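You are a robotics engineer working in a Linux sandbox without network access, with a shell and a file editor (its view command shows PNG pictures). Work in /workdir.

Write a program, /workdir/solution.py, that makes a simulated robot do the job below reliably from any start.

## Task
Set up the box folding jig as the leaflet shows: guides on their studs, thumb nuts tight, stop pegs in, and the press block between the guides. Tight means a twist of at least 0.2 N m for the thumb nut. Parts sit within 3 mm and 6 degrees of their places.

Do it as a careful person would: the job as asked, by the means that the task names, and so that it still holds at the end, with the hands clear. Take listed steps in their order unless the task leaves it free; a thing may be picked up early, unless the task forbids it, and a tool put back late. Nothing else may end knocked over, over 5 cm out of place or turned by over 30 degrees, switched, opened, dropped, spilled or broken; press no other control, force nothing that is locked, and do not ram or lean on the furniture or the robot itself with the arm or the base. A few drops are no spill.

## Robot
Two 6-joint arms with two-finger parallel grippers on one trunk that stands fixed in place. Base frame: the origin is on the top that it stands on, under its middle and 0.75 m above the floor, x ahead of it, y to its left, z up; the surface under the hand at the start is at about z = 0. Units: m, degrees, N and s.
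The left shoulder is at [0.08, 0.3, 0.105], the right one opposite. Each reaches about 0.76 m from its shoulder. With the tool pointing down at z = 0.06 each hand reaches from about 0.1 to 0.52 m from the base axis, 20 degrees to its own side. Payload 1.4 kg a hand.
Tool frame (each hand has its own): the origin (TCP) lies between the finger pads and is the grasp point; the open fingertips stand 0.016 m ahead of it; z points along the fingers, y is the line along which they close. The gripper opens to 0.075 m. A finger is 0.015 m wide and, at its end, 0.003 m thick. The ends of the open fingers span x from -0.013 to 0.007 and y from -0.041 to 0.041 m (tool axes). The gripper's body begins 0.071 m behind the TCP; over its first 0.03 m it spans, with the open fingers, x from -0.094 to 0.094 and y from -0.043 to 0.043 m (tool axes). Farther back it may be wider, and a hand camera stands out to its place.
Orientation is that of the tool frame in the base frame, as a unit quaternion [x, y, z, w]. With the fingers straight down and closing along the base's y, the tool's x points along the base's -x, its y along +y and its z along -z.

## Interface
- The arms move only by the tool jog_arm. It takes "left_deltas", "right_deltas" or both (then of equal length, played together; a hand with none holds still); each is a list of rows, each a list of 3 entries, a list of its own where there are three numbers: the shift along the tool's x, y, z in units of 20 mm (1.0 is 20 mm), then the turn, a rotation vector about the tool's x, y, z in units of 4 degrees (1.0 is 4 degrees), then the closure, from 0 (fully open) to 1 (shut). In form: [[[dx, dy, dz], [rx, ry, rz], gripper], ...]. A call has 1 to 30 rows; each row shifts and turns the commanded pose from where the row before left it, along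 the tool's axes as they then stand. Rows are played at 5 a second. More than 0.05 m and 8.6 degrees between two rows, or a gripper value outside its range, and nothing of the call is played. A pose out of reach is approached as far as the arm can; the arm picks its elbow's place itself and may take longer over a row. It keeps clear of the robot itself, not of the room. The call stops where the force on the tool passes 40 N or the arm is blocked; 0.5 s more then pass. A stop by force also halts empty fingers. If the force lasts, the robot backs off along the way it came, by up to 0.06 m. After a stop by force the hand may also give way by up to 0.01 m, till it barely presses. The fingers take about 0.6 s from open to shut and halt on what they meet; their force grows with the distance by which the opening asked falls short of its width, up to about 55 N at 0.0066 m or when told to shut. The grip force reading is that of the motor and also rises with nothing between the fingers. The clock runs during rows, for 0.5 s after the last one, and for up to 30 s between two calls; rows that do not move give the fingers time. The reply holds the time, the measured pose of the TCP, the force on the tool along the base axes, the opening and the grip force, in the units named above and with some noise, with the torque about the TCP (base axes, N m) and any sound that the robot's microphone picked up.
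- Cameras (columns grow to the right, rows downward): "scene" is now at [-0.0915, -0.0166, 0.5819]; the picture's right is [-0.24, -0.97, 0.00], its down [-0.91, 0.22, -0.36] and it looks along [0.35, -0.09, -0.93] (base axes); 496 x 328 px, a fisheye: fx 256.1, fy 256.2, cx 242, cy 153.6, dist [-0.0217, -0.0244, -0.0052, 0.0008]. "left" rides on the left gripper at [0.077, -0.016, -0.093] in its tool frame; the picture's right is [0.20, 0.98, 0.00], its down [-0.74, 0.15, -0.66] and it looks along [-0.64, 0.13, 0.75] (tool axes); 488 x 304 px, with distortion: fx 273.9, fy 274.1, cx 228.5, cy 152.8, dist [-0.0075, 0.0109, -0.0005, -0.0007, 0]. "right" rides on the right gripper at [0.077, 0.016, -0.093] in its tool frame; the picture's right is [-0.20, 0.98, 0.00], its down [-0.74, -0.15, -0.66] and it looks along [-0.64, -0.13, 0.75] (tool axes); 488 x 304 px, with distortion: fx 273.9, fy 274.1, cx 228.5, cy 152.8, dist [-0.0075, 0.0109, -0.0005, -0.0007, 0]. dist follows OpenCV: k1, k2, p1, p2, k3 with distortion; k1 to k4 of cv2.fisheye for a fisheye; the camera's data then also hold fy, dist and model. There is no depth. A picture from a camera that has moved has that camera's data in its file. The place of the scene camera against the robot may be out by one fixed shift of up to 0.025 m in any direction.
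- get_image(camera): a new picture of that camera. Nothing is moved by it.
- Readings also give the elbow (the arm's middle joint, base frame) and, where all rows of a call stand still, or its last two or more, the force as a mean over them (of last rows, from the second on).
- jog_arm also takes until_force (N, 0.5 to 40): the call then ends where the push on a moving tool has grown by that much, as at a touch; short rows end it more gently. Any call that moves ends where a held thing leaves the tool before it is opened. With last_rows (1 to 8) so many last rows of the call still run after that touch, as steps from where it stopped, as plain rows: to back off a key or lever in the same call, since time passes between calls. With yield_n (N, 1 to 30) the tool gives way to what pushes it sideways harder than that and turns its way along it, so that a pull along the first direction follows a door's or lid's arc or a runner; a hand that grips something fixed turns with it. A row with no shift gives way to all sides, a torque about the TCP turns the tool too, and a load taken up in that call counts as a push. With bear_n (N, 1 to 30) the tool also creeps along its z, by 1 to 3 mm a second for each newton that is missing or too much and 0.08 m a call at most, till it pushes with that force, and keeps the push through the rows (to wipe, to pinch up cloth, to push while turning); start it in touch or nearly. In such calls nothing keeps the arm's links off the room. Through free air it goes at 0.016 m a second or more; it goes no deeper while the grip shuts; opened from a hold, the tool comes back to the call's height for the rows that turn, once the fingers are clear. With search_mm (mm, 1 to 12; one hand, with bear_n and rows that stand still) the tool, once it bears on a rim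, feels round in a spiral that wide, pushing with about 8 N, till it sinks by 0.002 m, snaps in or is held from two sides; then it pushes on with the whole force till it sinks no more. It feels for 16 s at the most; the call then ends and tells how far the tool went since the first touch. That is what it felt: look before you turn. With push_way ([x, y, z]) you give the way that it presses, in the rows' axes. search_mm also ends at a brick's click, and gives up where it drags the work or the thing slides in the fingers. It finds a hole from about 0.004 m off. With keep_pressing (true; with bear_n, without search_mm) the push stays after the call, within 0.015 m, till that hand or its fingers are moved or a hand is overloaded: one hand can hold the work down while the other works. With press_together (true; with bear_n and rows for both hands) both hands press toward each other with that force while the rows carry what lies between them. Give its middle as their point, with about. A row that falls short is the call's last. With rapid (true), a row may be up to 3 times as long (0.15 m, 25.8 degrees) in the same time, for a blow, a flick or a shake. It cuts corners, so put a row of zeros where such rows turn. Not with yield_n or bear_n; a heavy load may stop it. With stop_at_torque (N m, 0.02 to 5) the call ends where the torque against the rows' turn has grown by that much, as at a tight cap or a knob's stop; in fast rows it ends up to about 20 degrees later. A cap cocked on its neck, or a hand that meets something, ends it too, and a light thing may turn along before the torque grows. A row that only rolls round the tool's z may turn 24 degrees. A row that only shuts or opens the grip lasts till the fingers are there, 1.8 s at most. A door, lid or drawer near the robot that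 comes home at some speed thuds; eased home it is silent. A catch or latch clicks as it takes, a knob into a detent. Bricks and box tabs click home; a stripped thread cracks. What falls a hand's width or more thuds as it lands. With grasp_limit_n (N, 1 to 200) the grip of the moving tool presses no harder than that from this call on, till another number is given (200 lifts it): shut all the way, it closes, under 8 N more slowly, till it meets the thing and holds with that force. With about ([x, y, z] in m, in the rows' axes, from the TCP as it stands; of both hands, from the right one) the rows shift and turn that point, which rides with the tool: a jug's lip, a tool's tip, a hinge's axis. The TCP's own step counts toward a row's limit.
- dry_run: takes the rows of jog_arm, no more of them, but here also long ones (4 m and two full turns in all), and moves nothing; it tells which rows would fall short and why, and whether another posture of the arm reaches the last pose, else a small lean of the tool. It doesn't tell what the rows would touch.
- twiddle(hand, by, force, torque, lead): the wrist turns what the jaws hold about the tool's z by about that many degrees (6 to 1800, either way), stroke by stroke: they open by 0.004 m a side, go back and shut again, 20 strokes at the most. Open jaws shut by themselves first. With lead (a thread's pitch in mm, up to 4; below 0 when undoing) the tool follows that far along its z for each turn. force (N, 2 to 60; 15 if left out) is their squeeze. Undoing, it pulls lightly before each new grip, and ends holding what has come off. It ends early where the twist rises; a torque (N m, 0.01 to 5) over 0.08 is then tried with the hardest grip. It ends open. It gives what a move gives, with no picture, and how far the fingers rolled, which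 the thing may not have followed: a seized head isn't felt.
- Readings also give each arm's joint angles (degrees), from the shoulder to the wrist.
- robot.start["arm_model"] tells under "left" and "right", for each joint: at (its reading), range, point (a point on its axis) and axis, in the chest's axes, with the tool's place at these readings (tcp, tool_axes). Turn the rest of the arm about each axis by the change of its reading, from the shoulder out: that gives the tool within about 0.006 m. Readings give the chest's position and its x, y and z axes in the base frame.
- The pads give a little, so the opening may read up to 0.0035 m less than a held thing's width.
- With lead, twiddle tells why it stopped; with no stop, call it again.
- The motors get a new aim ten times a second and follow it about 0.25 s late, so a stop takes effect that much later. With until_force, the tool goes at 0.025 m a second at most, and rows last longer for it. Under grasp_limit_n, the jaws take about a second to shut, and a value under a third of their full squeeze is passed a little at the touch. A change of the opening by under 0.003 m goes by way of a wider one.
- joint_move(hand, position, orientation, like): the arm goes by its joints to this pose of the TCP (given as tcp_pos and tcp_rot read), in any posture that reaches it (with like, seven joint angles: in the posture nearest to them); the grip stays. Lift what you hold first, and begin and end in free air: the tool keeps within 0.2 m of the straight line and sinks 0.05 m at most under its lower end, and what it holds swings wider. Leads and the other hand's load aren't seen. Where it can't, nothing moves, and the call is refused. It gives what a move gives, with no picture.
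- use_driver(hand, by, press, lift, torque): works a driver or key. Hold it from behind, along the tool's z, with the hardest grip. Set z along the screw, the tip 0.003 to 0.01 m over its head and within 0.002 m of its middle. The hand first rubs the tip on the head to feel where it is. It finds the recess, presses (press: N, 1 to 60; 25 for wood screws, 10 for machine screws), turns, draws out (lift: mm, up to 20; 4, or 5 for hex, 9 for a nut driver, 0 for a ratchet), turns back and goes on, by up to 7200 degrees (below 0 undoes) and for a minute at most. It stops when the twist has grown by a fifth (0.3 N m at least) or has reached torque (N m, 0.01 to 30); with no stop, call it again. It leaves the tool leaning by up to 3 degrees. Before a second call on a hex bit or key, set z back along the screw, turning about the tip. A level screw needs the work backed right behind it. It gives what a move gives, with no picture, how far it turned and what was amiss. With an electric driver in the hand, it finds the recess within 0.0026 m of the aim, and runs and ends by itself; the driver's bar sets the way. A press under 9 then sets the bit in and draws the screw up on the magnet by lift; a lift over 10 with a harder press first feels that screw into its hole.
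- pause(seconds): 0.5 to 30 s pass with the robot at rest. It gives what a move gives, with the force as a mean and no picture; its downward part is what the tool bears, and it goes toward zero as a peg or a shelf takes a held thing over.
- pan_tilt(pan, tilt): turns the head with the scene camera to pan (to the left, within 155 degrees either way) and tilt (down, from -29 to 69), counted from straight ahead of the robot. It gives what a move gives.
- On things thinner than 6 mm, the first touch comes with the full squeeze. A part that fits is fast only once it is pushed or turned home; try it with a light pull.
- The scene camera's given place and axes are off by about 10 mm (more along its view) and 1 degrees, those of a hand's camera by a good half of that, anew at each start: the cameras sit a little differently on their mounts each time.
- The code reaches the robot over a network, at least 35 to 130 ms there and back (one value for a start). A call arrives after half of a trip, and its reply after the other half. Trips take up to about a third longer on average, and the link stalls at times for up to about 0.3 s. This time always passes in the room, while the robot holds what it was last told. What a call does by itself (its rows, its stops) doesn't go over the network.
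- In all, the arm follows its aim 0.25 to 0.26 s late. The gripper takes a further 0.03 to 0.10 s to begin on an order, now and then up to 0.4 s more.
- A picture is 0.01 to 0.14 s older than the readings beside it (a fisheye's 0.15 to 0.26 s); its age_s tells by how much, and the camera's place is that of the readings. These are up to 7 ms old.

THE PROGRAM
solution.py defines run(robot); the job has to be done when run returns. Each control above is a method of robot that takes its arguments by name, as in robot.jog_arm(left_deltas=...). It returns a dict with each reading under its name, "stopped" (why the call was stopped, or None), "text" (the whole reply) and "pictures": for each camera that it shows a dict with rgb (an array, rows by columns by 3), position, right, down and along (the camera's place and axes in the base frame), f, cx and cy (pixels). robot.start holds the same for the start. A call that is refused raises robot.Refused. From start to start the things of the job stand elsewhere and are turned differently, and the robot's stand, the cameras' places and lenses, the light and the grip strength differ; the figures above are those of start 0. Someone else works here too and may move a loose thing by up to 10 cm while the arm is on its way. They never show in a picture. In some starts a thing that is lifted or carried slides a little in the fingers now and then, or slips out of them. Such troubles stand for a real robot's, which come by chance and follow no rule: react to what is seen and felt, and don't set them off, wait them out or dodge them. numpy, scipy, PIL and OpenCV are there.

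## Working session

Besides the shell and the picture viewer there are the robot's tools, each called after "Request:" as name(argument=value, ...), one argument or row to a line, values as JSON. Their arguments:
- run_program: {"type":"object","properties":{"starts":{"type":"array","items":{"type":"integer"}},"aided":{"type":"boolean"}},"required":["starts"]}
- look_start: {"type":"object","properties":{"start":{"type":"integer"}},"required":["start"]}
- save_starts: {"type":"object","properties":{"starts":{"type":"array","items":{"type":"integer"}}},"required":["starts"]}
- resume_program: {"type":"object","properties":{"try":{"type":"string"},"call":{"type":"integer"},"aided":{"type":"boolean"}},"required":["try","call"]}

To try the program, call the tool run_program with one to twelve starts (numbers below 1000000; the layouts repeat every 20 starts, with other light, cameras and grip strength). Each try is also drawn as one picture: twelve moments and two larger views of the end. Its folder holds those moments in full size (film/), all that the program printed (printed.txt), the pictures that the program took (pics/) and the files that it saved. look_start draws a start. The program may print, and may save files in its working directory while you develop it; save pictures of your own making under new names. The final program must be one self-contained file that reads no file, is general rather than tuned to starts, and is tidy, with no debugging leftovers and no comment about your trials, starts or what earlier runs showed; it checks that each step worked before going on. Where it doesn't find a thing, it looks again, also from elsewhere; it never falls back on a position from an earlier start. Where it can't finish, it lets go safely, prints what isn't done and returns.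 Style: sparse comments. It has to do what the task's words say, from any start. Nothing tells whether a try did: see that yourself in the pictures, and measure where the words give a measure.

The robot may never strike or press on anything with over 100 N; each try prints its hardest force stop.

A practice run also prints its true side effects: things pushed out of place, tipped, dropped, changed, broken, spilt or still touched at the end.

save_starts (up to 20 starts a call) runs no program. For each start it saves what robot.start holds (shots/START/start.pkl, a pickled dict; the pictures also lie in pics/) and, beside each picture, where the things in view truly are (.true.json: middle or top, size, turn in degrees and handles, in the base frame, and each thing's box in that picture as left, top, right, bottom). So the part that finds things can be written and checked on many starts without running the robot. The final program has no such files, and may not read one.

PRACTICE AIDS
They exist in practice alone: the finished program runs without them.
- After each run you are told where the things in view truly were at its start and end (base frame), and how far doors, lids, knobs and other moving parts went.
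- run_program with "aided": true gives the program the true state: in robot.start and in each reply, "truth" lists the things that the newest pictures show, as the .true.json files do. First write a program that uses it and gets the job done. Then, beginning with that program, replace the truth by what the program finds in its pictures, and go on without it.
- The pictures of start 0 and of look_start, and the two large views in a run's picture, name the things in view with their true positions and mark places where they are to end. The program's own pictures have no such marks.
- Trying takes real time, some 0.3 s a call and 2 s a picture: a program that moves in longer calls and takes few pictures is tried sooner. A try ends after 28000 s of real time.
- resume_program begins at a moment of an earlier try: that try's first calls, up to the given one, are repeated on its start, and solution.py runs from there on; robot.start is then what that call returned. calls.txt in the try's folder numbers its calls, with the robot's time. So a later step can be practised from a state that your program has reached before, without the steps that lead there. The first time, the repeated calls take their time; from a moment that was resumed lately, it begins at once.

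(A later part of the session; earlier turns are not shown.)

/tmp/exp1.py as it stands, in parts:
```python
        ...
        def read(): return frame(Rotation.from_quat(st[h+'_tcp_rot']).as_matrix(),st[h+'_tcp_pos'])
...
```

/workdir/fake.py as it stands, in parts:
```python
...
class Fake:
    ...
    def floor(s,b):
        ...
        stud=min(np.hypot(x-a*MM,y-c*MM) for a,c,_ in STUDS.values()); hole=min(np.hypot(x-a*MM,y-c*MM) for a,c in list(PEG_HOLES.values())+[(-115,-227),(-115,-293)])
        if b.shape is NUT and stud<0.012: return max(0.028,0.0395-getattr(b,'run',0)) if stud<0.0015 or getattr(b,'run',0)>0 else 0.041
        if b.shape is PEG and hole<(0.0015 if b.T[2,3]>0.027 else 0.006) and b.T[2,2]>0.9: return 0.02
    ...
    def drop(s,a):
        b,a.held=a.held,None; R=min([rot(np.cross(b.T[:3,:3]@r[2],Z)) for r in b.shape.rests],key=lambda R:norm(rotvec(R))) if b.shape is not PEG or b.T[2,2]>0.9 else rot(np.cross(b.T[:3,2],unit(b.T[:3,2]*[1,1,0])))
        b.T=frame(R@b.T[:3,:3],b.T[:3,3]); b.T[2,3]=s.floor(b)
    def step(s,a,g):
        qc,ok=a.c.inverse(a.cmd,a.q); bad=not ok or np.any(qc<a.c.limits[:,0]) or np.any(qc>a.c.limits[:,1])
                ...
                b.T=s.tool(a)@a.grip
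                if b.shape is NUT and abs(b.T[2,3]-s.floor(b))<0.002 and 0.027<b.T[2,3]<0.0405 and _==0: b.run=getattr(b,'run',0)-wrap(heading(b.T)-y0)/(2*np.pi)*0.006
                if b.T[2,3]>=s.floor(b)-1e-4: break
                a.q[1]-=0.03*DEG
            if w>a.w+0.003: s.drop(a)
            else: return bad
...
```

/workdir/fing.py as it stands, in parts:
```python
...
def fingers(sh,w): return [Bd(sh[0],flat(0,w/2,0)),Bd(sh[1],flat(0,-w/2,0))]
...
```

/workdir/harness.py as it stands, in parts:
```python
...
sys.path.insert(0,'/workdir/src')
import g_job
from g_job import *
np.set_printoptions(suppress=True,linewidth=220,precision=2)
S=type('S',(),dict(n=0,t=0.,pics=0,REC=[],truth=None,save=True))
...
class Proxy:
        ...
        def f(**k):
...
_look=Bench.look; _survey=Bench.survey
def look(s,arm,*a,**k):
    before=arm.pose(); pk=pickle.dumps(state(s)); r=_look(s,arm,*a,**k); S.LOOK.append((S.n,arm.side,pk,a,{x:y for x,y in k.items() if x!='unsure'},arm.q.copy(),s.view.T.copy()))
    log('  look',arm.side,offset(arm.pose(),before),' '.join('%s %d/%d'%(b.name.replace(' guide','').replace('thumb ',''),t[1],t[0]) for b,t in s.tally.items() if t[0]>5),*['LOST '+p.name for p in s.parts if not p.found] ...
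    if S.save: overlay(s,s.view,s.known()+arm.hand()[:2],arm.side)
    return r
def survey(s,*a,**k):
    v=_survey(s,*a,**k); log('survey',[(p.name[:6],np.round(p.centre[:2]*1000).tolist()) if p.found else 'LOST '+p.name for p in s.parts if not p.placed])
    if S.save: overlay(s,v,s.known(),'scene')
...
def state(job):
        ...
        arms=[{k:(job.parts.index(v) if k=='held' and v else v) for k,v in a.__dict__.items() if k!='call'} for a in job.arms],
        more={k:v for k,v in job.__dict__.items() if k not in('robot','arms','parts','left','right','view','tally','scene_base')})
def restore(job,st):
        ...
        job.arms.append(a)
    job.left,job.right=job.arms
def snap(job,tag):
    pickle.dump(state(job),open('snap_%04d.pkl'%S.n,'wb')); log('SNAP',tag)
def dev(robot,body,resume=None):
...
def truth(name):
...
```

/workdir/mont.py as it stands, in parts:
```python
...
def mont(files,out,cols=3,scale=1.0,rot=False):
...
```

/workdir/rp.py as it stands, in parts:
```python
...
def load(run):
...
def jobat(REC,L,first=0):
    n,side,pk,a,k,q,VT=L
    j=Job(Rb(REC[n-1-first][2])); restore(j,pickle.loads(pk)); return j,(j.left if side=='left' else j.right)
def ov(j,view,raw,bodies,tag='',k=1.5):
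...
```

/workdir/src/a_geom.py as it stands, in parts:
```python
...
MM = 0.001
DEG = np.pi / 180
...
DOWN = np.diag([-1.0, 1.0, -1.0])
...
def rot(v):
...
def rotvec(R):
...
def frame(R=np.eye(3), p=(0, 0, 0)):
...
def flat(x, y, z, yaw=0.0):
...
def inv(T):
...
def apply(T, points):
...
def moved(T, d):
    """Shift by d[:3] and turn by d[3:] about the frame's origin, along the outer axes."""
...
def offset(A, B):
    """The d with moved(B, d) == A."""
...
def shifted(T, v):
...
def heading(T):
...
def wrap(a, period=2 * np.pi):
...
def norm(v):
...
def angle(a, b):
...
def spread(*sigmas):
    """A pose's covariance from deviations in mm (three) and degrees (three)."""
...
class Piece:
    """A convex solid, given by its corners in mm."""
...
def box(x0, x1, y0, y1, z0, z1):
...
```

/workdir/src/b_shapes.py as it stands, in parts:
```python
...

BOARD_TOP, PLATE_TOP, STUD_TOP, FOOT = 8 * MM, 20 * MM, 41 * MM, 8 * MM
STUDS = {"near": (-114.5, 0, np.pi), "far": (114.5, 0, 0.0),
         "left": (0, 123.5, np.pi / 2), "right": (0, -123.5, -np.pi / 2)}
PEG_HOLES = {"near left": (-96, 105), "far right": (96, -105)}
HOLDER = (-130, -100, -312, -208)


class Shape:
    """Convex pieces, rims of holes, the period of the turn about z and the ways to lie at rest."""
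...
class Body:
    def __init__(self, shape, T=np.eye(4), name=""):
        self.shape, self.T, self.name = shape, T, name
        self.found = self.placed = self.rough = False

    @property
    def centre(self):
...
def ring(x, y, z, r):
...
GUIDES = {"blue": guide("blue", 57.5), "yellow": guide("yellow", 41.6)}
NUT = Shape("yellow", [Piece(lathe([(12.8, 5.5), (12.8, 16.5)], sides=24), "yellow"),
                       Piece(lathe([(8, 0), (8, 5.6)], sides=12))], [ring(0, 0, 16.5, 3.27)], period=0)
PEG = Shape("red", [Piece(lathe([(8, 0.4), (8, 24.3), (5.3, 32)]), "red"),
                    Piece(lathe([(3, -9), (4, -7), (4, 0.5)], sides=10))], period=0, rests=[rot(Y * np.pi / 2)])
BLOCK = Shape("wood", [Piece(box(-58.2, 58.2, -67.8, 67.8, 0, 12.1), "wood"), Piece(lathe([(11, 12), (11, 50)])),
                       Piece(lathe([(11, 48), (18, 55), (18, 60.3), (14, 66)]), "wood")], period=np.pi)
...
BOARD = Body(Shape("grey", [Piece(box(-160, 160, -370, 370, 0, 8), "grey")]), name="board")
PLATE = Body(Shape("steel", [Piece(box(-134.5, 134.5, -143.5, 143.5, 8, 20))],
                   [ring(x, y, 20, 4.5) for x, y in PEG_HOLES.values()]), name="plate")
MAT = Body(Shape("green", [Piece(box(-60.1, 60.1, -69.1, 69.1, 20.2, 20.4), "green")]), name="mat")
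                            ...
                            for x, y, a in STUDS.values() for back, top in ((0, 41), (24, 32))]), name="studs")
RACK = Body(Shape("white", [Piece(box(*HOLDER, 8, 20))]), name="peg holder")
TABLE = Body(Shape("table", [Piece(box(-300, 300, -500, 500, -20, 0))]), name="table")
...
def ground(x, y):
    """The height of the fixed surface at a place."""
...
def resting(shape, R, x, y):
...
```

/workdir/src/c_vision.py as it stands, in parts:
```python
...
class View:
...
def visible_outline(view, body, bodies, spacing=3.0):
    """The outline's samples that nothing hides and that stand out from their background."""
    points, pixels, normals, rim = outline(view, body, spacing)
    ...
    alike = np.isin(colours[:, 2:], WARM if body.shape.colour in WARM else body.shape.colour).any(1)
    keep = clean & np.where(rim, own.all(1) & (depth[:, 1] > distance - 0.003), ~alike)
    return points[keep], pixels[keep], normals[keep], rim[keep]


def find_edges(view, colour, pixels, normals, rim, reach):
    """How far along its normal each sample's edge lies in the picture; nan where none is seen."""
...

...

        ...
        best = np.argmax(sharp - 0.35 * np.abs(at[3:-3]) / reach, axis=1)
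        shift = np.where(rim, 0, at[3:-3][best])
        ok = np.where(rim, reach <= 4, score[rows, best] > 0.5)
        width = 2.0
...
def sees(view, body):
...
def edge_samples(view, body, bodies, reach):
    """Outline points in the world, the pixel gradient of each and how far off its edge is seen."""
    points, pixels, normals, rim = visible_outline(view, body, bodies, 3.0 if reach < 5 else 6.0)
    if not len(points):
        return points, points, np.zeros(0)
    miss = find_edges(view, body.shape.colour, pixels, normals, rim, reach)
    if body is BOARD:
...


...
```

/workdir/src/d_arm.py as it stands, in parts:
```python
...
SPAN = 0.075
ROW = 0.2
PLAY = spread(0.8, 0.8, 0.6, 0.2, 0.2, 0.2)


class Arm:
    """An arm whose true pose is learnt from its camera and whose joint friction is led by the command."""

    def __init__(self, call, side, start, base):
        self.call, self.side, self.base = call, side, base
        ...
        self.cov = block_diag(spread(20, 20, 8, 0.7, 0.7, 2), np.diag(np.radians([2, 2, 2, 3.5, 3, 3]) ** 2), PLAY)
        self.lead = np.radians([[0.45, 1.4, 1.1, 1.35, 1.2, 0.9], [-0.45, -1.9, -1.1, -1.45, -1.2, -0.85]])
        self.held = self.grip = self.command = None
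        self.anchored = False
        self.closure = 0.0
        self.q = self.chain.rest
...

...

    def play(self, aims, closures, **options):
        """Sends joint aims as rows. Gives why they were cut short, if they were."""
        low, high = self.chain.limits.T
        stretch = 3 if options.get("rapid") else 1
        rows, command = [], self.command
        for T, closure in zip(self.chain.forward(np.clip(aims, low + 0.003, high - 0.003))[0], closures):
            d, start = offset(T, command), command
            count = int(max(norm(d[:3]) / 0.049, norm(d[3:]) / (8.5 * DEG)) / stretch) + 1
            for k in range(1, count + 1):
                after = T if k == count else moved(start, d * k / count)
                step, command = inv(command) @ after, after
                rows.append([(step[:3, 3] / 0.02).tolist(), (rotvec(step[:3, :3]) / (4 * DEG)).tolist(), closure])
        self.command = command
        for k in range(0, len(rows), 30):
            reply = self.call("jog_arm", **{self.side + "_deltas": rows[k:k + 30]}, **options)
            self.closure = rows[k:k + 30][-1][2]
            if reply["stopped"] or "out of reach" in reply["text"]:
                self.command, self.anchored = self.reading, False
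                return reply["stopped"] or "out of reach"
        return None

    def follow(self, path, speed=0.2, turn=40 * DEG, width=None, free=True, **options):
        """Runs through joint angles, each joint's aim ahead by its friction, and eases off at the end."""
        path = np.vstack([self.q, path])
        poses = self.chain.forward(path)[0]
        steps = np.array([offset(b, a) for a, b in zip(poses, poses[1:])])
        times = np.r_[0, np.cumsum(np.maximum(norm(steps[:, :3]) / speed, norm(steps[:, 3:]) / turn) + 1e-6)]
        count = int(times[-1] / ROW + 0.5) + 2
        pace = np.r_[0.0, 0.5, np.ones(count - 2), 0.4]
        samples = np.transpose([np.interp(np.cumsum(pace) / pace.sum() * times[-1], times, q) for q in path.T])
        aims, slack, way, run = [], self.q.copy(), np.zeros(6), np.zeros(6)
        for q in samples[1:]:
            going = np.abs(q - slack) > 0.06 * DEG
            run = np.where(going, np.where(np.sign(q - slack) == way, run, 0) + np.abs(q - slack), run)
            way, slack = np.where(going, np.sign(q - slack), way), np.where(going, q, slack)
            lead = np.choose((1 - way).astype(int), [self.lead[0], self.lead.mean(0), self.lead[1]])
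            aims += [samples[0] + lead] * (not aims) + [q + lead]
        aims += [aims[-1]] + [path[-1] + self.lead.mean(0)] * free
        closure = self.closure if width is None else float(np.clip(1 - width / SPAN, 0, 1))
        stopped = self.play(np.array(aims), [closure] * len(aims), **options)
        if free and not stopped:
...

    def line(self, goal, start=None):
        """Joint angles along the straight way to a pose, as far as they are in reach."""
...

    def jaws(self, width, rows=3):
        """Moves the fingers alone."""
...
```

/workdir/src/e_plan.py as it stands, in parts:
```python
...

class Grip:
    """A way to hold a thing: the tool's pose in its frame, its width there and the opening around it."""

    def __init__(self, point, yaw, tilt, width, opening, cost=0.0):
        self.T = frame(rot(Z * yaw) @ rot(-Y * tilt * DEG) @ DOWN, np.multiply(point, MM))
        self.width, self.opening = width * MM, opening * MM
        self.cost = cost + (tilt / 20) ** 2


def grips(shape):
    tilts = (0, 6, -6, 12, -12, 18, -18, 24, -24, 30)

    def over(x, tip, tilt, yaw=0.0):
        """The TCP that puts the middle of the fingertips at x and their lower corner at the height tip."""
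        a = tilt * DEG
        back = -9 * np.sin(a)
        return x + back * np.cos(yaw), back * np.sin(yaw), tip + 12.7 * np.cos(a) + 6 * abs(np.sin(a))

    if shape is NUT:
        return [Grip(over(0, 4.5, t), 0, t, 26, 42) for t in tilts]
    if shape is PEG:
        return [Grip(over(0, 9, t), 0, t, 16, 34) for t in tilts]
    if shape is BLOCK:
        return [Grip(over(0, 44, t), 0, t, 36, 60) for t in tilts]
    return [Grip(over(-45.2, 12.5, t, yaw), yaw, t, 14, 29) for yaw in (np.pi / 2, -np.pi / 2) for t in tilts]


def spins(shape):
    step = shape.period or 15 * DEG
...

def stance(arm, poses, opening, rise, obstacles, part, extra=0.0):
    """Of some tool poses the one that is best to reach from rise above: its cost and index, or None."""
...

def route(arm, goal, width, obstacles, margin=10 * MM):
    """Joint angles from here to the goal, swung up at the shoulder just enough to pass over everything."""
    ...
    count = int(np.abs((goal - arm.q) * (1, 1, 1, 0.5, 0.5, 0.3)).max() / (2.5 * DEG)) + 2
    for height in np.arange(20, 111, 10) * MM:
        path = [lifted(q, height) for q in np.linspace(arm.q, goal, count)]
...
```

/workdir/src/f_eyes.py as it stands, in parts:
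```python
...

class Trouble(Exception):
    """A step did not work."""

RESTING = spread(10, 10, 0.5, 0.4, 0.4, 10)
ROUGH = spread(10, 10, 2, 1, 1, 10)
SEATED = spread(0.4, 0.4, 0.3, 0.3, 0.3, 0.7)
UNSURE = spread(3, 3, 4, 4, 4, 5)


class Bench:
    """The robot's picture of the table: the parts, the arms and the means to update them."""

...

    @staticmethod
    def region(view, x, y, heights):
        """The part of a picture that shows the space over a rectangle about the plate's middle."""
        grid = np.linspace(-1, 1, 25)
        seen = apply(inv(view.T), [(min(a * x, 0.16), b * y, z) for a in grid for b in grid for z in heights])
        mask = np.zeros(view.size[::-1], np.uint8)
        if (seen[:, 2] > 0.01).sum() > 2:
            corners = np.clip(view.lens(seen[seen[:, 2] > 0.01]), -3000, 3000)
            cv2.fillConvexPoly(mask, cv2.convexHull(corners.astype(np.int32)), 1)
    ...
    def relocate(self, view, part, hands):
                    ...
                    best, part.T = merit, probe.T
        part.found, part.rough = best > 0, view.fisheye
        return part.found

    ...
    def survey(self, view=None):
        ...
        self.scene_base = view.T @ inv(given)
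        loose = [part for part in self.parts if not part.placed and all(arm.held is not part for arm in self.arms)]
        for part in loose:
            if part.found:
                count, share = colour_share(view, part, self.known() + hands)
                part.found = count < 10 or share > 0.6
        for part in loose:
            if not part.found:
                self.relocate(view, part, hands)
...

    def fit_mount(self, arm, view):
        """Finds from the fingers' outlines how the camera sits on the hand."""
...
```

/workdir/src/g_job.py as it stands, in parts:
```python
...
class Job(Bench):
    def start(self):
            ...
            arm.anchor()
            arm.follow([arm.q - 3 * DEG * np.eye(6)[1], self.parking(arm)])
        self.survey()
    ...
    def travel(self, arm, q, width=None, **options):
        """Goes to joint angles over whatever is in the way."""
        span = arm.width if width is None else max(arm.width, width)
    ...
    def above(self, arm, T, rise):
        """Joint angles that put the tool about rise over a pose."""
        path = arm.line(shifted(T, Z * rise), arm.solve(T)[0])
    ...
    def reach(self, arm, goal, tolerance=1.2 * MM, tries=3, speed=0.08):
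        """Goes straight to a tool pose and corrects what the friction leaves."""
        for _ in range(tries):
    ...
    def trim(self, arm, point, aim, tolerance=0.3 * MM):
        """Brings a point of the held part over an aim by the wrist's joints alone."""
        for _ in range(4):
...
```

```bash
cd /workdir/runs && for r in 010_start7 010_start4; do echo == $r; sed -n '/calr/,$p' $r/log.txt | cut -c1-420 | sed 's/ mat .* nut / .. nut /; s/(\[-48[^)]*),\?//g'; done
```

```text
== 010_start7
[50 81s r140] SNAP calr
[50 81s r140] plan thumb nut 1.102 [ 21.43  18.79 100.5   67.23  89.69   4.26]
[52 85s r146]   look right [-1.31 -0.68  0.11  0.29 -0.41 -0.01] .. nut 61/65
[55 88s r154]   look right [-0.11 -0.24 -0.05  0.03 -0.14  0.09] .. nut 73/76
[55 88s r154] at part [-0.27  0.26  0.14  0.08  0.   -2.22]
[56 90s r157] width 0.0244
[59 96s r168]   look right [ 0.9  -1.05 -0.24  0.06  0.   -0.06] .. nut 43/50
[61 98s r173]   look right [-0.05  0.31  0.27 -0.08 -0.03 -0.06] .. nut 42/46
[61 98s r173] hover [-0.23  0.4  16.26 -0.18 -0.29 -0.29] [ ([0.0, -123.0, 52.0], 30.0, 0),  ]
[62 100s r177] sunk [ 0.64 -0.15  6.35  0.39 -0.31  0.27] [1.3 1.1 5.7] [28.89 34.6  76.3  75.93 89.24 69.64]
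[63 100s r178]   look right [-0.71  0.4  -0.09 -0.03  0.03  0.1 ] .. nut 36/41
[63 100s r178] [-0.02  0.22  6.35 -0.07 -0.87  0.43] [ ([0.0, -124.0, 42.0], 31.0, 0),  ]
[63 100s r178] SNAP on
[64 128s r260] TEXT twiddle the arm has no room for the strokes ['fingers rolled: 3.0', 'strokes: 3', 'stopped: the arm has no room for the strokes']
[64 128s r260] tool [  -0.09 -122.79   42.81] [ 28.51  30.71  84.57  73.74  88.09 105.57] [3.  1.4 1.5] [ 0.02 -0.08  0.1 ] 0.0249
[65 128s r262]   look right [ 0.3  -0.08  0.46  0.14  0.1  -0.1 ] .. nut 37/59 LOST thumb nut
[65 128s r262] [   0.33 -117.92   38.75] [([0.0, -124.0, 42.0], 29.0, 0)]
[66 188s r406] TEXT twiddle None ['fingers rolled: 35.0', 'strokes: 2']
[66 188s r406] tool [   2.61 -130.45   40.17] [ 27.82  28.14  89.11  69.35  89.09 105.82] [2.9 2.3 0.5] [0.07 0.01 0.08] 0.0748
[67 188s r408]   look right [-0.49  0.38  0.02  0.12  0.09 -0.07] board 37/45 plate 15/15 yellow 139/139 press block 51/62 nut 47/47 LOST thumb nut
[67 188s r408] [   0.41 -122.     34.96] [([0.0, -124.0, 42.0], -3.0, 0)]
[68 221s r488] TEXT twiddle the arm has no room for the strokes ['fingers rolled: 3.0', 'strokes: 3', 'stopped: the arm has no room for the strokes']
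[68 221s r488] tool [   0.46 -131.41   34.88] [ 27.9   26.99  92.15  68.15  88.24 116.58] [4.1 2.3 1.7] [0.   0.05 0.03] 0.0417
[69 221s r490]   look right [-0.61  0.37  0.16  0.06 -0.01  0.08] .. nut 50/51 LOST thumb nut
[69 221s r490] [   0.27 -123.18   34.22] [([0.0, -124.0, 42.0], -3.0, 0)]
[70 285s r645] TEXT twiddle the grip shut on nothing ['fingers rolled: 1.0', 'strokes: 1', 'stopped: the grip shut on nothing']
[70 285s r645] tool [  12.09 -140.94   42.73] [27.1  34.21 78.59 70.81 90.47 55.61] [2.3 0.2 1.7] [-0.02  0.06 -0.01] 0
[71 285s r647]   look right [ 0.52 -1.15 -0.   -0.14 -0.08 -0.29] .. nut 54/58
[71 285s r647] [  -0.25 -123.64   33.88] [([0.0, -124.0, 42.0], -56.0, 0)]
[71 285s r647] END real 647 cpu 8
== 010_start4
[48 81s r140] SNAP calr
[48 81s r140] plan thumb nut 1.02 [ 37.57  10.85 109.81  60.85  89.19  -4.97]
[50 85s r146]   look right [ 1.6  -0.81  1.58  0.14 -0.59 -0.17] .. nut LOST stop peg
[53 89s r155]   look right [ 0.66  0.08 -0.33  0.04  0.03 -0.06] .. nut LOST stop peg
[53 89s r155] at part [-0.47  0.39  1.54  0.22 -0.15 -0.18]
[54 91s r157] width 0.0242
[57 96s r169]   look right [1.13 0.37 0.22 0.24 0.05 0.05] .. nut LOST stop peg
[59 98s r174]   look right [ 0.4  -0.45  0.1  -0.05  0.07 -0.07] .. nut LOST stop peg
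[59 98s r174] hover [ 0.32 -0.52 18.25  0.29 -0.04 -0.17] [ ([0.0, -123.0, 53.0], 136.0, 1),  ]
[60 101s r180] sunk [ 0.11 -0.42  6.73 -0.37 -0.04 -0.09] [ 1.6 -0.4  6.2] [ 51.39  35.02  75.75  72.23  90.88 -36.64]
[61 101s r182]   look right [ 0.09 -0.36  0.35 -0.01  0.25  0.11] .. nut LOST stop peg
[61 101s r182] [ 0.03 -0.56  7.24  1.42  0.62  0.09] [ ([0.0, -124.0, 42.0], 136.0, 0),  ]
[61 101s r182] SNAP on
[61 101s r182] room 14.31 [-37.21  69.2 ]
[62 104s r194] turned [   0.4  -122.99   32.43] [40.37 29.08 84.82 67.34 89.05 68.71] [3.3 2.6 1.5] [ 0.04 -0.18  0.1 ] 0.0242
[65 106s r203]   look right [ 0.35 -0.23 -0.33 -0.15 -0.12 -0.01] .. nut 48/49 LOST stop peg
[65 106s r203] [  -0.01 -123.07   34.01] [([0.0, -124.0, 42.0], 19.0, 0)]
[65 106s r203] room 13.37 [ 68.87 -78.59]
[66 110s r212] back [  -0.34 -125.11   34.37]
[67 111s r217] room 14.23 [-77.85  68.9 ]
[68 115s r232] turned [   0.66 -123.4    33.94] [40.65 28.81 84.73 67.49 89.74 68.66] [3.  3.8 3.8] [-0.22 -0.06  0.06] 0.0246
[71 117s r240]   look right [-0.32 -0.18 -0.07 -0.11 -0.04 -0.11] .. nut 47/49 LOST stop peg
[71 117s r240] [  -0.37 -123.45   33.39] [([0.0, -124.0, 41.0], -139.0, 0)]
[71 117s r240] room 13.52 [ 68.73 -78.73]
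[72 121s r250] back [   2.7  -125.73   34.11]
[73 122s r253] room 14.35 [-78.1   68.87]
[74 126s r266] turned [  -2.4  -121.84   34.01] [40.45 28.96 84.74 67.67 88.3  68.19] [2.5 2.7 2.4] [-0.11 -0.16  0.06] 0.025
[77 128s r274]   look right [-0.14 -0.07  0.06  0.    0.01 -0.1 ] .. nut 44/46 LOST stop peg
[77 128s r274] [  -0.6  -123.34   33.35] [([0.0, -124.0, 41.0], 63.0, 0)]
[77 128s r274] room 13.51 [ 68.76 -78.7 ]
[78 132s r281] back [   3.49 -125.35   34.32]
[79 134s r288] room 14.36 [-78.3   68.85]
[80 137s r302] turned [  -2.96 -121.37   34.34] [40.42 28.73 85.05 67.46 88.07 68.64] [1.4 2.4 1.5] [-0.27 -0.07  0.09] 0.0246
[83 139s r310]   look right [-0.59  0.1  -0.13  0.04 -0.05  0.12] .. nut 45/46 LOST stop peg
[83 139s r310] [  -0.42 -123.36   32.82] [([0.0, -124.0, 40.0], -98.0, 0)]
[83 139s r310] room 13.45 [ 68.89 -78.58]
[84 143s r317] back [   3.5  -125.52   34.14]
[85 144s r322] room 14.44 [-78.21  68.86]
[86 148s r335] turned [  -3.3  -121.41   33.83] [40.56 28.65 85.23 67.31 88.32 68.78] [2.  4.5 3.5] [-0.28 -0.07  0.1 ] 0.0246
[89 150s r342]   look right [-0.34  0.16 -0.06 -0.03 -0.    0.09] .. nut 43/44 LOST stop peg
[89 150s r342] [  -0.31 -123.39   32.24] [([0.0, -124.0, 40.0], 105.0, 0)]
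[89 150s r342] room 13.73 [ 68.88 -78.58]
[90 154s r351] back [   3.21 -125.63   33.68]
[91 155s r356] room 14.57 [-78.22  68.86]
[92 158s r369] turned [  -2.69 -121.41   33.19] [40.43 28.99 84.9  67.44 88.14 68.31] [2.6 3.8 3.3] [-0.02 -0.16  0.07] 0.025
[95 160s r376]   look right [-0.23 -0.19 -0.08 -0.03 -0.01 -0.02] .. nut 44/45 LOST stop peg
[95 160s r376] [  -0.55 -123.38   32.05] [([0.0, -124.0, 39.0], -54.0, 0)]
[95 160s r376] room 13.72 [ 68.82 -78.64]
[96 164s r383] back [   2.52 -125.41   33.57]
[97 166s r388] room 14.6 [-78.37  68.86]
[98 169s r402] turned [  -2.89 -121.53   33.49] [40.47 28.84 85.04 67.39 88.23 68.47] [3.5 2.9 2.9] [-0.07 -0.17  0.08] 0.0246
[101 171s r409]   look right [-0.1  -0.09 -0.17 -0.02  0.01  0.01] .. nut 43/45 LOST stop peg
[101 171s r409] [  -0.27 -123.54   31.09] [([0.0, -124.0, 39.0], 146.0, 0)]
[101 171s r409] room 13.94 [ 68.85 -78.61]
[102 175s r418] back [   2.94 -126.34   32.47]
[103 177s r423] room 14.8 [-78.12  68.86]
[104 180s r437] turned [  -3.45 -121.23   31.75] [40.45 28.94 85.34 67.04 87.98 68.33] [2.7 3.7 1.8] [-0.23 -0.14  0.08] 0.0242
[107 182s r445]   look right [ 0.31 -0.66  0.05 -0.09 -0.02 -0.05] .. nut 42/44 LOST stop peg
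[107 182s r445] [  -0.46 -123.42   31.07] [([0.0, -124.0, 39.0], -11.0, 0)]
[107 182s r445] room 14 [ 68.87 -78.59]
[108 186s r454] back [   2.96 -125.77   32.49]
[109 187s r459] END real 459 cpu 9
```

```bash
cd /workdir && python - <<'E'
from rp import *
st,REC,LOOK=load('010_start4')
m=st['arm_model']['right']; print(np.array(m['point'])*1000,np.array(m['axis']),m['at'],m['range'],np.array(m['tcp'])*1000,sep='\n')
for n in (66,72,78,84,90,108):
    L=[l for l in LOOK if l[0]==n-1][0]; j,arm=jobat(REC,L); o=REC[n-1][2]; arm.note(o)
    print(n,np.degrees(arm.q),arm.force,arm.torque,'clear',clearance(arm.hand(),[p for p in j.parts if p.placed])*1000, 'yaw',np.degrees(heading(arm.pose()@frame(DOWN))),'lead',np.degrees(arm.lead).tolist().__repr__()[:0],np.degrees(arm.lead).ravel())
    T=arm.pose(); print('   want',np.degrees(arm.solve(flat(0,-0.1235,0.0335,heading(T@frame(DOWN)))@grips(NUT)[0].T)[0]))
print([ (l,REC[62][2][l]) for l in REC[62][2] if 'allow' in l])
mont(['runs/010_start4/v%04d.jpg'%n for n in (50,59,61,65,95,107)],'/tmp/m.png',3,0.8)
E
```

```text
[[  60.  -300.   -40.9]
 [  80.  -299.8    0. ]
 [  80.  -299.8    0. ]
 [ 193.5 -298.6  238.4]
 [ 445.  -296.   257.7]
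 [ 483.7 -295.7  183.3]
 [ 443.9 -295.5  148.4]]
[[ 0.    0.    1.  ]
 [-0.01  1.    0.  ]
 [ 0.    0.    0.  ]
 [-0.01  1.    0.  ]
 [-0.01  1.    0.  ]
 [-1.   -0.01  0.01]
 [-0.01  0.02 -1.  ]]
[0.59, 25.46, 0.0, 73.92, 81.18, 89.1, 1.12]
[[-148.0, 173.0], [-88.0, 118.0], [0.0, 0.0], [2.0, 175.0], [-88.0, 88.0], [2.0, 178.0], [-118.0, 118.0]]
[ 398.6 -293.1   17.9]
66 [ 52.62  27.14  86.96  67.81  88.78 -77.86] [-0.2 -1.5  0.3] [ 0.12  0.02 -0.06] clear 1.2476379207958868 yaw 132.41435233745233 lead  [ 0.48  1.47  0.84  1.51  1.18  1.21 -0.57 -1.74 -1.41 -1.21 -1.24 -1.33]
   want [ 52.87  27.2   87.12  67.26  89.11 -77.6 ]
72 [ 52.71  27.44  86.76  67.72  89.84 -78.11] [ 0.  -1.3  1.2] [ 0.12 -0.01 -0.05] clear 1.0451299249790504 yaw 132.76911145767446 lead  [ 0.57  1.47  0.96  1.51  1.18  1.21 -0.57 -1.8  -1.41 -1.38 -1.21 -1.58]
   want [ 52.87  27.13  87.21  67.25  89.08 -77.95]
78 [ 52.98  27.54  86.68  67.66  90.54 -78.19] [1.9 0.5 1. ] [ 0.03  0.   -0.03] clear 1.0420952373531023 yaw 133.0981539866193 lead  [ 0.61  1.47  1.17  1.51  1.15  1.21 -0.57 -1.95 -1.41 -1.59 -1.21 -1.8 ]
   want [ 52.87  27.09  87.28  67.22  89.07 -78.3 ]
84 [ 52.77  27.39  86.87  67.46  90.15 -78.2 ] [-0.1 -1.9  0.4] [ 0.1  -0.03 -0.04] clear 1.1014384126188728 yaw 132.87596879339105 lead  [ 0.58  1.47  1.41  1.51  0.87  1.21 -0.57 -2.12 -1.41 -1.76 -1.21 -1.98]
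   want [ 52.87  27.13  87.22  67.24  89.07 -78.1 ]
90 [ 52.77  27.13  87.36  67.02  90.1  -78.2 ] [-0.1 -1.3  0.4] [ 0.15  0.01 -0.05] clear 1.0829237601318529 yaw 132.89403303124777 lead  [ 0.58  1.47  1.54  1.51  0.59  1.21 -0.57 -2.19 -1.41 -1.85 -1.21 -2.12]
   want [ 52.85  27.14  87.2   67.26  89.07 -78.11]
108 [ 52.68  27.05  87.7   66.69  89.86 -78.4 ] [-0.6 -3.1  1.5] [ 0.16 -0.01 -0.07] clear 1.2544423230729933 yaw 133.0134685797508 lead  [ 0.69  1.47  1.61  1.51 -0.25  1.21 -0.57 -2.13 -1.41 -1.94 -1.21 -2.37]
   want [ 52.85  27.12  87.22  67.25  89.06 -78.23]
[("right joints allow a turn about the tool's z of", [40.0, -190.0])]
```

View /tmp/m.png

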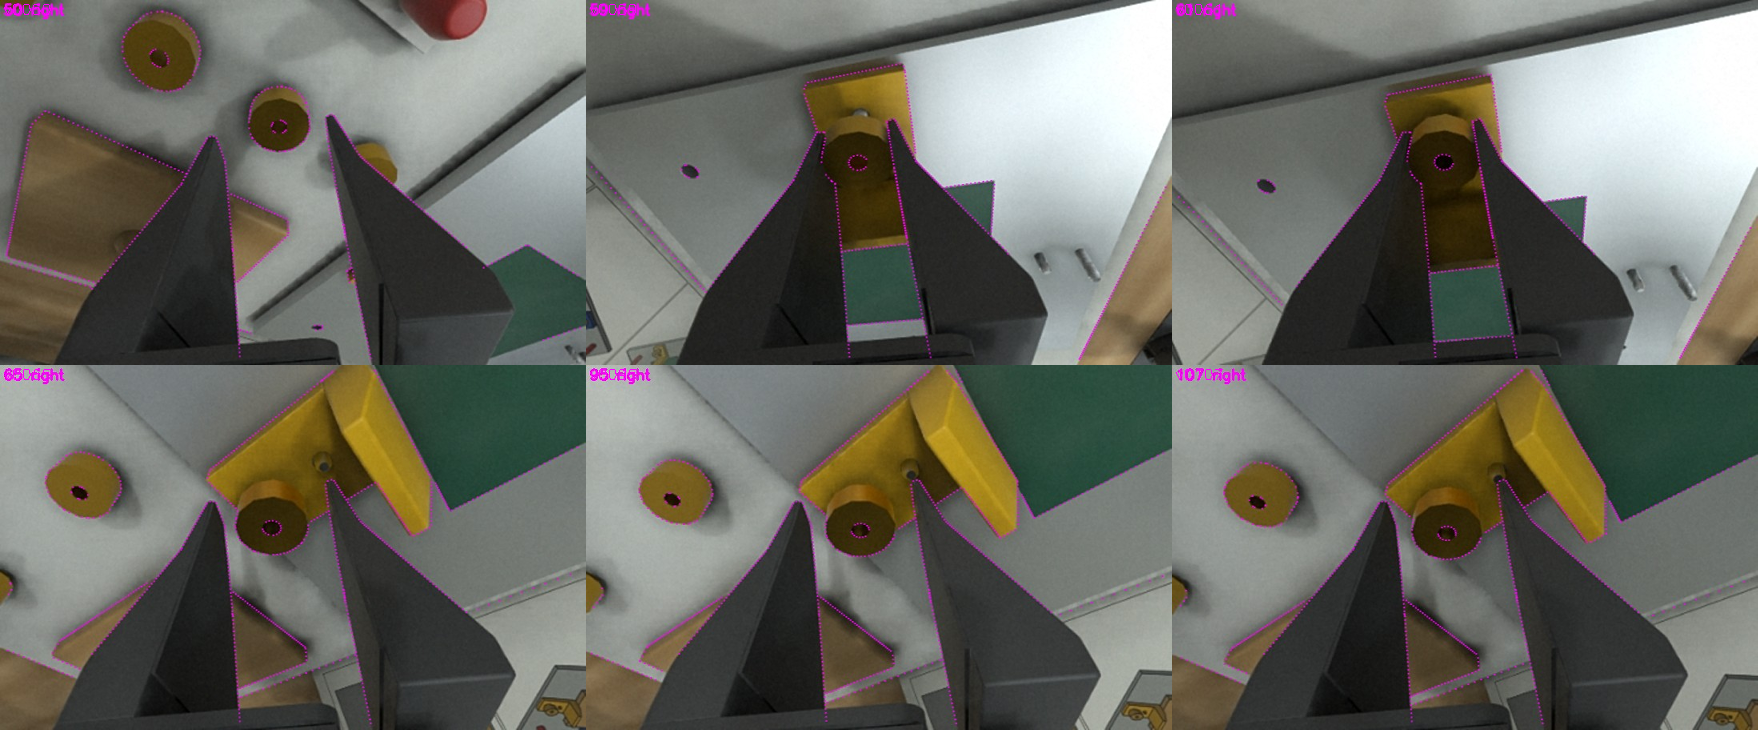

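```bash
cd /workdir && cat > feas.py <<'E'
import sys; sys.path.insert(0,'/workdir/src')
from e_plan import *
import pickle,time
d=pickle.load(open('/workdir/shots/7/start.pkl','rb'))
def over(x,tip,t):
    a=t*DEG; return x-9*np.sin(a),0,tip+12.7*np.cos(a)+6*abs(np.sin(a))
G=[Body(GUIDES['blue' if k in('near','far') else 'yellow'],flat(x*MM,y*MM,0.02,a)) for k,(x,y,a) in STUDS.items()]
OB=G+[BOARD,PLATE,LEAFLET]
for P in ((0.365,0.055),(0.365,0.005),(0.365,0.105),(0.315,0.105)):
    print(P)
    for side in('left','right'):
        arm=Arm(None,side,d,flat(-P[0],-P[1],0))
        for k,(x,y,a) in STUDS.items():
            out=[]
            for t in (-12,0,8,14,20,26,32):
                g=Grip(over(0,5,t),0,t,26,38)
                T=np.array([flat(x*MM,y*MM,0.028,w*DEG)@g.T for w in range(-180,180,10)])
                q,room=arm.solve(T); Th=T.copy(); Th[:,2,3]+=0.018; room=np.minimum(room,arm.solve(Th,q)[1])
                ok=[(q[i,5],room[i]>2.5*DEG and clearance(arm.hand(T[i],0.038),OB,0.004)>0.003) for i in range(36) if room[i]>-1]
                s=''.join('1' if o else '0' for _,o in sorted(ok)); out.append(max(map(len,s.split('0')))*10)
            print('  ',side,k,out)
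E
time python feas.py; python - <<'E'
import json
for k in (5,16):
    for x in json.load(open(f'/workdir/shots/{k}/pics/000_scene.true.json'))['things']:
        if 'peg' in x['name'] or 'plate' in x['name']: print(k,x['name'],x['centre'],x['yaw'],x['tilt'])
E
grep -n "68 110s" runs/009_start3/log.txt | head -1 | cut -c1-100; python - <<'E'
import sys; sys.path.insert(0,'/workdir')
from rp import *
st,REC,LOOK=load('009_start3')
for n in (66,67,68): o=REC[n-1][2]; print(o['time_s'],o['left_tcp_pos'],o['left_width'],len(REC[n-1][1]['left_deltas']),o['text'][:200] if n==68 else '')
E
```

```text
(0.365, 0.055)
   left near [90, 100, 100, 230, 220, 160, 60]
   left far [30, 10, 0, 150, 150, 70, 50]
   left left [120, 110, 120, 230, 220, 80, 50]
   left right [30, 20, 90, 170, 170, 70, 40]
   right near [60, 110, 110, 230, 220, 150, 60]
   right far [0, 0, 0, 0, 0, 40, 40]
   right left [0, 0, 0, 0, 0, 10, 20]
   right right [70, 100, 100, 220, 220, 80, 50]
(0.365, 0.005)
   left near [100, 100, 110, 220, 220, 150, 60]
   left far [10, 0, 0, 0, 120, 70, 50]
   left left [100, 110, 110, 230, 210, 80, 50]
   left right [10, 0, 0, 0, 110, 70, 20]
   right near [90, 100, 110, 230, 220, 150, 60]
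   right far [10, 0, 0, 0, 100, 60, 50]
   right left [0, 0, 0, 0, 80, 60, 20]
   right right [100, 100, 110, 230, 220, 80, 50]
(0.365, 0.105)
   left near [90, 90, 100, 220, 220, 160, 60]
   left far [30, 40, 200, 180, 180, 70, 50]
   left left [130, 120, 130, 220, 220, 80, 50]
   left right [40, 80, 190, 220, 200, 70, 50]
   right near [40, 60, 120, 220, 200, 130, 60]
   right far [0, 0, 0, 0, 0, 0, 10]
   right left [0, 0, 0, 0, 0, 0, 0]
   right right [60, 90, 100, 220, 220, 80, 50]
(0.315, 0.105)
   left near [100, 100, 110, 220, 220, 150, 60]
   left far [50, 200, 200, 230, 220, 70, 50]
   left left [130, 120, 130, 220, 220, 80, 50]
   left right [60, 190, 190, 230, 220, 70, 50]
   right near [50, 110, 120, 230, 210, 130, 60]
   right far [0, 0, 0, 0, 0, 30, 30]
   right left [0, 0, 0, 0, 0, 0, 20]
   right right [80, 90, 90, 230, 220, 80, 50]
5 stop peg [0.246, -0.102, 0.016] 95.0 90
5 stop peg [0.2, -0.188, 0.032] 90.0 0
5 jig plate [0.315, 0.105, 0.025] -90.0 0
16 stop peg [0.248, -0.121, 0.016] 1.0 90
16 stop peg [0.25, -0.238, 0.032] 90.0 0
16 jig plate [0.365, 0.055, 0.025] -90.0 0
53:[68 110s] TEXT jog_arm stopped in row 10 (left hand): the held thing left the tool; the commanded
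105.3 [0.2833, 0.4185, 0.033] 0.0132 3 
107.1 [0.2829, 0.4186, 0.0493] 0.0132 6 
109.8 [0.3169, 0.3703, 0.109] 0.0 20 time_s: 109.8
left_tcp_pos: [0.3169, 0.3703, 0.109]
left_tcp_rot: [-0.58, 0.809, -0.019, 0.092]
left_wrist_force: [3.6, 0.9, 1.5]
left_torque: [-0.1, 0.02, -0.05]
left_width: 0.0
left_grip_force: 39.3
real	0m6.308s
user	0m6.204s
sys	0m0.164s
```

```bash
cd /workdir && python - <<'E'
import re
# ---- shapes
s=open('src/b_shapes.py').read()
s=s.replace('''        self.found = self.placed = self.rough = False
''','''        self.found = self.seen = False
        self.home = None
''')
s=s.replace('''HOLDER = (-130, -100, -312, -208)
''','''HOLDER, HOLDER_HOLES = (-130, -100, -312, -208), [(-115, -227), (-115, -293)]
THREAD_TOP, NUT_SEAT, PITCH = 34 * MM, 28 * MM, 1 * MM
''')
s=s.replace("PLATE_TOP, STUD_TOP, FOOT = 8 * MM, 20 * MM, 41 * MM, 8 * MM","PLATE_TOP = 8 * MM, 20 * MM")
s=s.replace('''RACK = Body(Shape("white", [Piece(box(*HOLDER, 8, 20))]), name="peg holder")''','''RACK = Body(Shape("white", [Piece(box(*HOLDER, 8, 20))], [ring(x, y, 20, 4.5) for x, y in HOLDER_HOLES]), name="holder")''')
s+='''

def settled(shape, T):
    """The pose at rest that T is close to; T itself if there is none."""
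    for rest in shape.rests:
        rested = resting(shape, rot(np.cross(T[:3, :3] @ rest[2], Z)) @ T[:3, :3], *apply(T, shape.centre)[:2])
        if angle(T[2, :3], rest[2]) < 4 * DEG and abs(rested[2, 3] - T[2, 3]) < 3 * MM:
            return rested
    return T


class Place:
    """Where a thing is to go; a fit begins when the thing is entry above it, at its point tip."""

    def __init__(self, name, shape, T, entry=0.0, tip=0.0):
        self.name, self.shape, self.T, self.entry, self.tip = name, shape, T, entry * MM, Z * tip * MM

    def has(self, part):
        d = offset(part.T, self.T)
        turn = wrap(d[5], self.shape.period) if self.shape.period else 0.0
        if self.shape is NUT:
            d[2] = max(d[2], 0)
        return (part.shape is self.shape and norm(d[:2]) < (4 if self.shape is BLOCK else 2.8) * MM
                and abs(d[2]) < 2.8 * MM and angle(part.T[:3, 2], Z) < 6 * DEG and abs(turn) < 6 * DEG)


def peg_hole(name, x, y):
    return Place(name, PEG, flat(x * MM, y * MM, PLATE_TOP), 9, -9)


PLACES = ([Place(side + " guide", GUIDES["yellow" if y else "blue"], flat(x * MM, y * MM, PLATE_TOP, yaw), 21)
           for side, (x, y, yaw) in STUDS.items()]
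          + [Place(side + " thumb nut", NUT, flat(STUDS[side][0] * MM, STUDS[side][1] * MM, THREAD_TOP), 7)
             for side in ("far", "left", "near", "right")]
          + [peg_hole(side + " stop peg", x, y) for side, (x, y) in PEG_HOLES.items()]
          + [Place("press block", BLOCK, flat(0, 0, PLATE_TOP), 44)])
'''
open('src/b_shapes.py','w').write(s)
# ---- vision
s=open('src/c_vision.py').read()
s=s.replace('''    """The outline's samples that nothing hides and that stand out from their background."""''','''    """The outline's samples that nothing hides, each with a flag if its two sides are alike in colour."""''')
s=s.replace('''    keep = clean & np.where(rim, own.all(1) & (depth[:, 1] > distance - 0.003), ~alike)
    return points[keep], pixels[keep], normals[keep], rim[keep]''','''    apart = ~own[:, 2:].any(1) & (~alike | (not view.fisheye))
    keep = clean & np.where(rim, own.all(1) & (depth[:, 1] > distance - 0.003), apart)
    return points[keep], pixels[keep], normals[keep], (rim | alike)[keep]''')
s=s.replace("def find_edges(view, colour, pixels, normals, rim, reach):","def find_edges(view, colour, pixels, normals, alike, reach):")
s=s.replace("shift = np.where(rim, 0,","shift = np.where(alike, 0,").replace("ok = np.where(rim, reach <= 4,","ok = np.where(alike, reach <= 4,")
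s=s.replace("points, pixels, normals, rim = visible_outline(view, body, bodies, 3.0 if","points, pixels, normals, alike = visible_outline(view, body, bodies, 3.0 if").replace("body.shape.colour, pixels, normals, rim, reach)","body.shape.colour, pixels, normals, alike, reach)")
open('src/c_vision.py','w').write(s)
# ---- arm
s=open('src/d_arm.py').read()
s=s.replace('''PLAY = spread(0.8, 0.8, 0.6, 0.2, 0.2, 0.2)
''','''PLAY = spread(0.8, 0.8, 0.6, 0.2, 0.2, 0.2)
FRICTION = np.radians([[0.45, 1.4, 1.1, 1.35, 1.2, 0.9], [-0.45, -1.9, -1.1, -1.45, -1.2, -0.85]])


class Trouble(Exception):
    """A step did not work."""
''')
s=s.replace('''        self.lead = np.radians([[0.45, 1.4, 1.1, 1.35, 1.2, 0.9], [-0.45, -1.9, -1.1, -1.45, -1.2, -0.85]])
        self.held = self.grip = self.command = None
        self.anchored = False
''','''        self.lead = FRICTION.copy()
        self.held = self.grip = self.taken = self.command = None
        self.anchored = self.calibrated = self.parked = False
''')
a=s.index('    def play('); b=s.index('    def line(')
s=s[:a]+'''    def play(self, aims, closures, **options):
        """Sends joint aims as rows."""
        low, high = self.chain.limits.T
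        stretch = 3 if options.get("rapid") else 1
        rows, command = [], self.command
        for T, closure in zip(self.chain.forward(np.clip(aims, low + 0.003, high - 0.003))[0], closures):
            d, start = offset(T, command), command
            count = int(max(norm(d[:3]) / 0.049, norm(d[3:]) / (8.5 * DEG)) / stretch) + 1
            for k in range(1, count + 1):
                after = T if k == count else moved(start, d * k / count)
                step, command = inv(command) @ after, after
                shift, turn = np.round([step[:3, 3] / 0.02, rotvec(step[:3, :3]) / (4 * DEG)], 9).tolist()
                rows.append([shift, turn, closure])
        self.parked = False
        for k in range(0, len(rows), 30):
            reply = self.call("jog_arm", **{self.side + "_deltas": rows[k:k + 30]}, **options)
            self.closure = rows[k:k + 30][-1][2]
            if reply["stopped"] or "out of reach" in reply["text"]:
                self.command, self.anchored = self.reading, False
                raise Trouble(reply["stopped"] or "a pose was out of reach")
        self.command = command

    def follow(self, path, speed=0.22, turn=60 * DEG, width=None, jaws_first=False, free=True, **options):
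        """Runs through joint angles, each joint's aim ahead by its friction; if free, it eases off at the end."""
        path = np.vstack([self.q, path])
        poses = self.chain.forward(path)[0]
        steps = np.array([offset(b, a) for a, b in zip(poses, poses[1:])])
        times = np.r_[0, np.cumsum(np.maximum(norm(steps[:, :3]) / speed, norm(steps[:, 3:]) / turn) + 1e-6)]
        count = int(times[-1] / ROW + 0.5) + 2
        pace = np.r_[0.0, 0.5, np.ones(count - 2), 0.4]
        samples = np.transpose([np.interp(np.cumsum(pace) / pace.sum() * times[-1], times, q) for q in path.T])
        aims, slack, way, run = [], self.q.copy(), np.zeros(6), np.zeros(6)
        for q in samples[1:]:
            going = np.abs(q - slack) > 0.06 * DEG
            run = np.where(going, np.where(np.sign(q - slack) == way, run, 0) + np.abs(q - slack), run)
            way, slack = np.where(going, np.sign(q - slack), way), np.where(going, q, slack)
            lead = np.choose((1 - way).astype(int), [self.lead[0], self.lead.mean(0), self.lead[1]])
            aims += [samples[0] + lead] * (not aims) + [q + lead]
        aims = [self.q + self.lead.mean(0)] * 2 * jaws_first + aims + [aims[-1]] + [path[-1] + self.lead.mean(0)] * free
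        closures = [self.closure if width is None else self.closure_for(width)] * len(aims)
        if jaws_first:
            closures[0] = self.closure
        self.play(np.array(aims), closures, rapid=bool(norm(steps[:, 3:]).sum() > 25 * DEG), **options)
        if free:
            miss = np.clip(path[-1] - self.q, -0.8 * DEG, 0.8 * DEG)
            gain = 0.3 * np.clip(run / (0.6 * DEG), 0, 1) * (np.abs(path[-1] - self.q) < 2 * DEG)
            self.lead += miss * gain * np.array([way > 0, way < 0])
            self.lead = FRICTION * np.clip(self.lead / FRICTION, 0.6, 1.45)

'''+s[b:]
a=s.index('    def jaws(')
s=s[:a]+'''    @staticmethod
    def closure_for(width):
        return float(np.clip(1 - width / SPAN, 0, 1))

    def jaws(self, width):
        """Eases the joints off and moves the fingers alone."""
        self.play(np.array([self.q + self.lead.mean(0)] * 2), [self.closure, self.closure_for(width)])
'''
open('src/d_arm.py','w').write(s)
# ---- eyes
s=open('src/f_eyes.py').read()
a=s.index('class Trouble'); b=s.index('class Bench')
s=s[:a]+'''RESTING = spread(10, 10, 0.5, 0.4, 0.4, 10)
ROUGH = spread(10, 10, 2, 1, 1, 10)
SEATED = spread(0.4, 0.4, 0.3, 0.3, 0.3, 2)
UNSURE = spread(3, 3, 4, 4, 4, 5)
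HELD = spread(1.2, 0.4, 1.2, 1, 3, 1)


'''+s[b:]
s=s.replace("loose = [part for part in self.parts if not part.placed and all(arm.held is not part for arm in self.arms)]\n        for part in loose:\n            if part.found:\n                count, share = colour_share(view, part, self.known() + hands)\n                part.found = count < 10 or share > 0.6\n        for part in loose:\n","for part in self.parts:\n            if part.found:\n                count, share = colour_share(view, part, self.known() + hands)\n                if count >= 10 and share < (0.6 if part.home is None else 0.25):\n                    part.found, part.home = False, None\n        for part in self.parts:\n")
s=s.replace("part.found, part.rough = best > 0, view.fisheye\n        return part.found","part.found = part.found or best > 0\n        return best > 0")
a=s.index('    def look('); b=s.index('    def fit_mount(')
s=s[:a]+'''    def look(self, arm, doubts=None, reaches=(16, 9, 5, 3, 3)):
        """Fits the arm's pose, what it holds and the parts nearby to a picture of its camera.

        A part whose outline is found there is marked as seen; doubts overrides how well parts are known.
        """
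        view = self.picture(arm.side)
        if arm.mount_cov[0, 0] > (0.25 * MM) ** 2 and not arm.held and arm.width > 0.01:
            self.fit_mount(arm, view)
        prior, J = arm.camera()
        axes = np.kron(np.eye(2), arm.pose()[:3, :3])
        expected = {}
        for part in self.parts:
            if part is arm.held:
                expected[part] = arm.pose() @ arm.taken, axes @ HELD @ axes.T
            elif part.home is not None:
                expected[part] = part.home, SEATED
            else:
                T = settled(part.shape, part.T)
                expected[part] = T, UNSURE if T is part.T else RESTING
        left_out = []
        for first in (True, False):
            view.T, hand = prior, arm.hand()[:2]
            for part in self.parts:
                part.T, part.seen = expected[part][0], False
            near = [part for part in self.parts if part.found and part not in left_out and sees(view, part)
                    and norm(part.centre - prior[:3, 3]) < 0.22 + part.shape.radius]
            loose = {part: (doubts or {}).get(part, expected[part][1]) for part in near}
            covs, tally = fit(view, J @ arm.cov @ J.T, [MAT, BOARD, PLATE, RACK] + near, self.known() + hand, loose,
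                              hand + [arm.held] * bool(arm.held), reaches)
            if not arm.calibrated and tally.get(MAT, (0, 0))[1] < max(0.6 * tally.get(MAT, (0, 0))[0], 50):
                return False
            missing = [part for part in near if not self.confirm(view, part, tally, hand)]
            for part in near:
                if not part.seen and part is not arm.held:
                    part.T = expected[part][0]
            if not first:
                break
            left_out = [part for part in near if not part.seen and part is not arm.held and tally[part][1] > 5]
            for part in missing:
                part.found = part.home is not None or part is arm.held
            for part in self.parts:
                if not part.found and self.relocate(view, part, hand):
                    expected[part] = settled(part.shape, part.T), ROUGH
                    left_out = [other for other in left_out if other is not part] + [None]
            if not left_out:
                break
        arm.learn(view.T, covs[view])
        if arm.held:
            if arm.held.seen:
                arm.grip = inv(arm.pose()) @ arm.held.T
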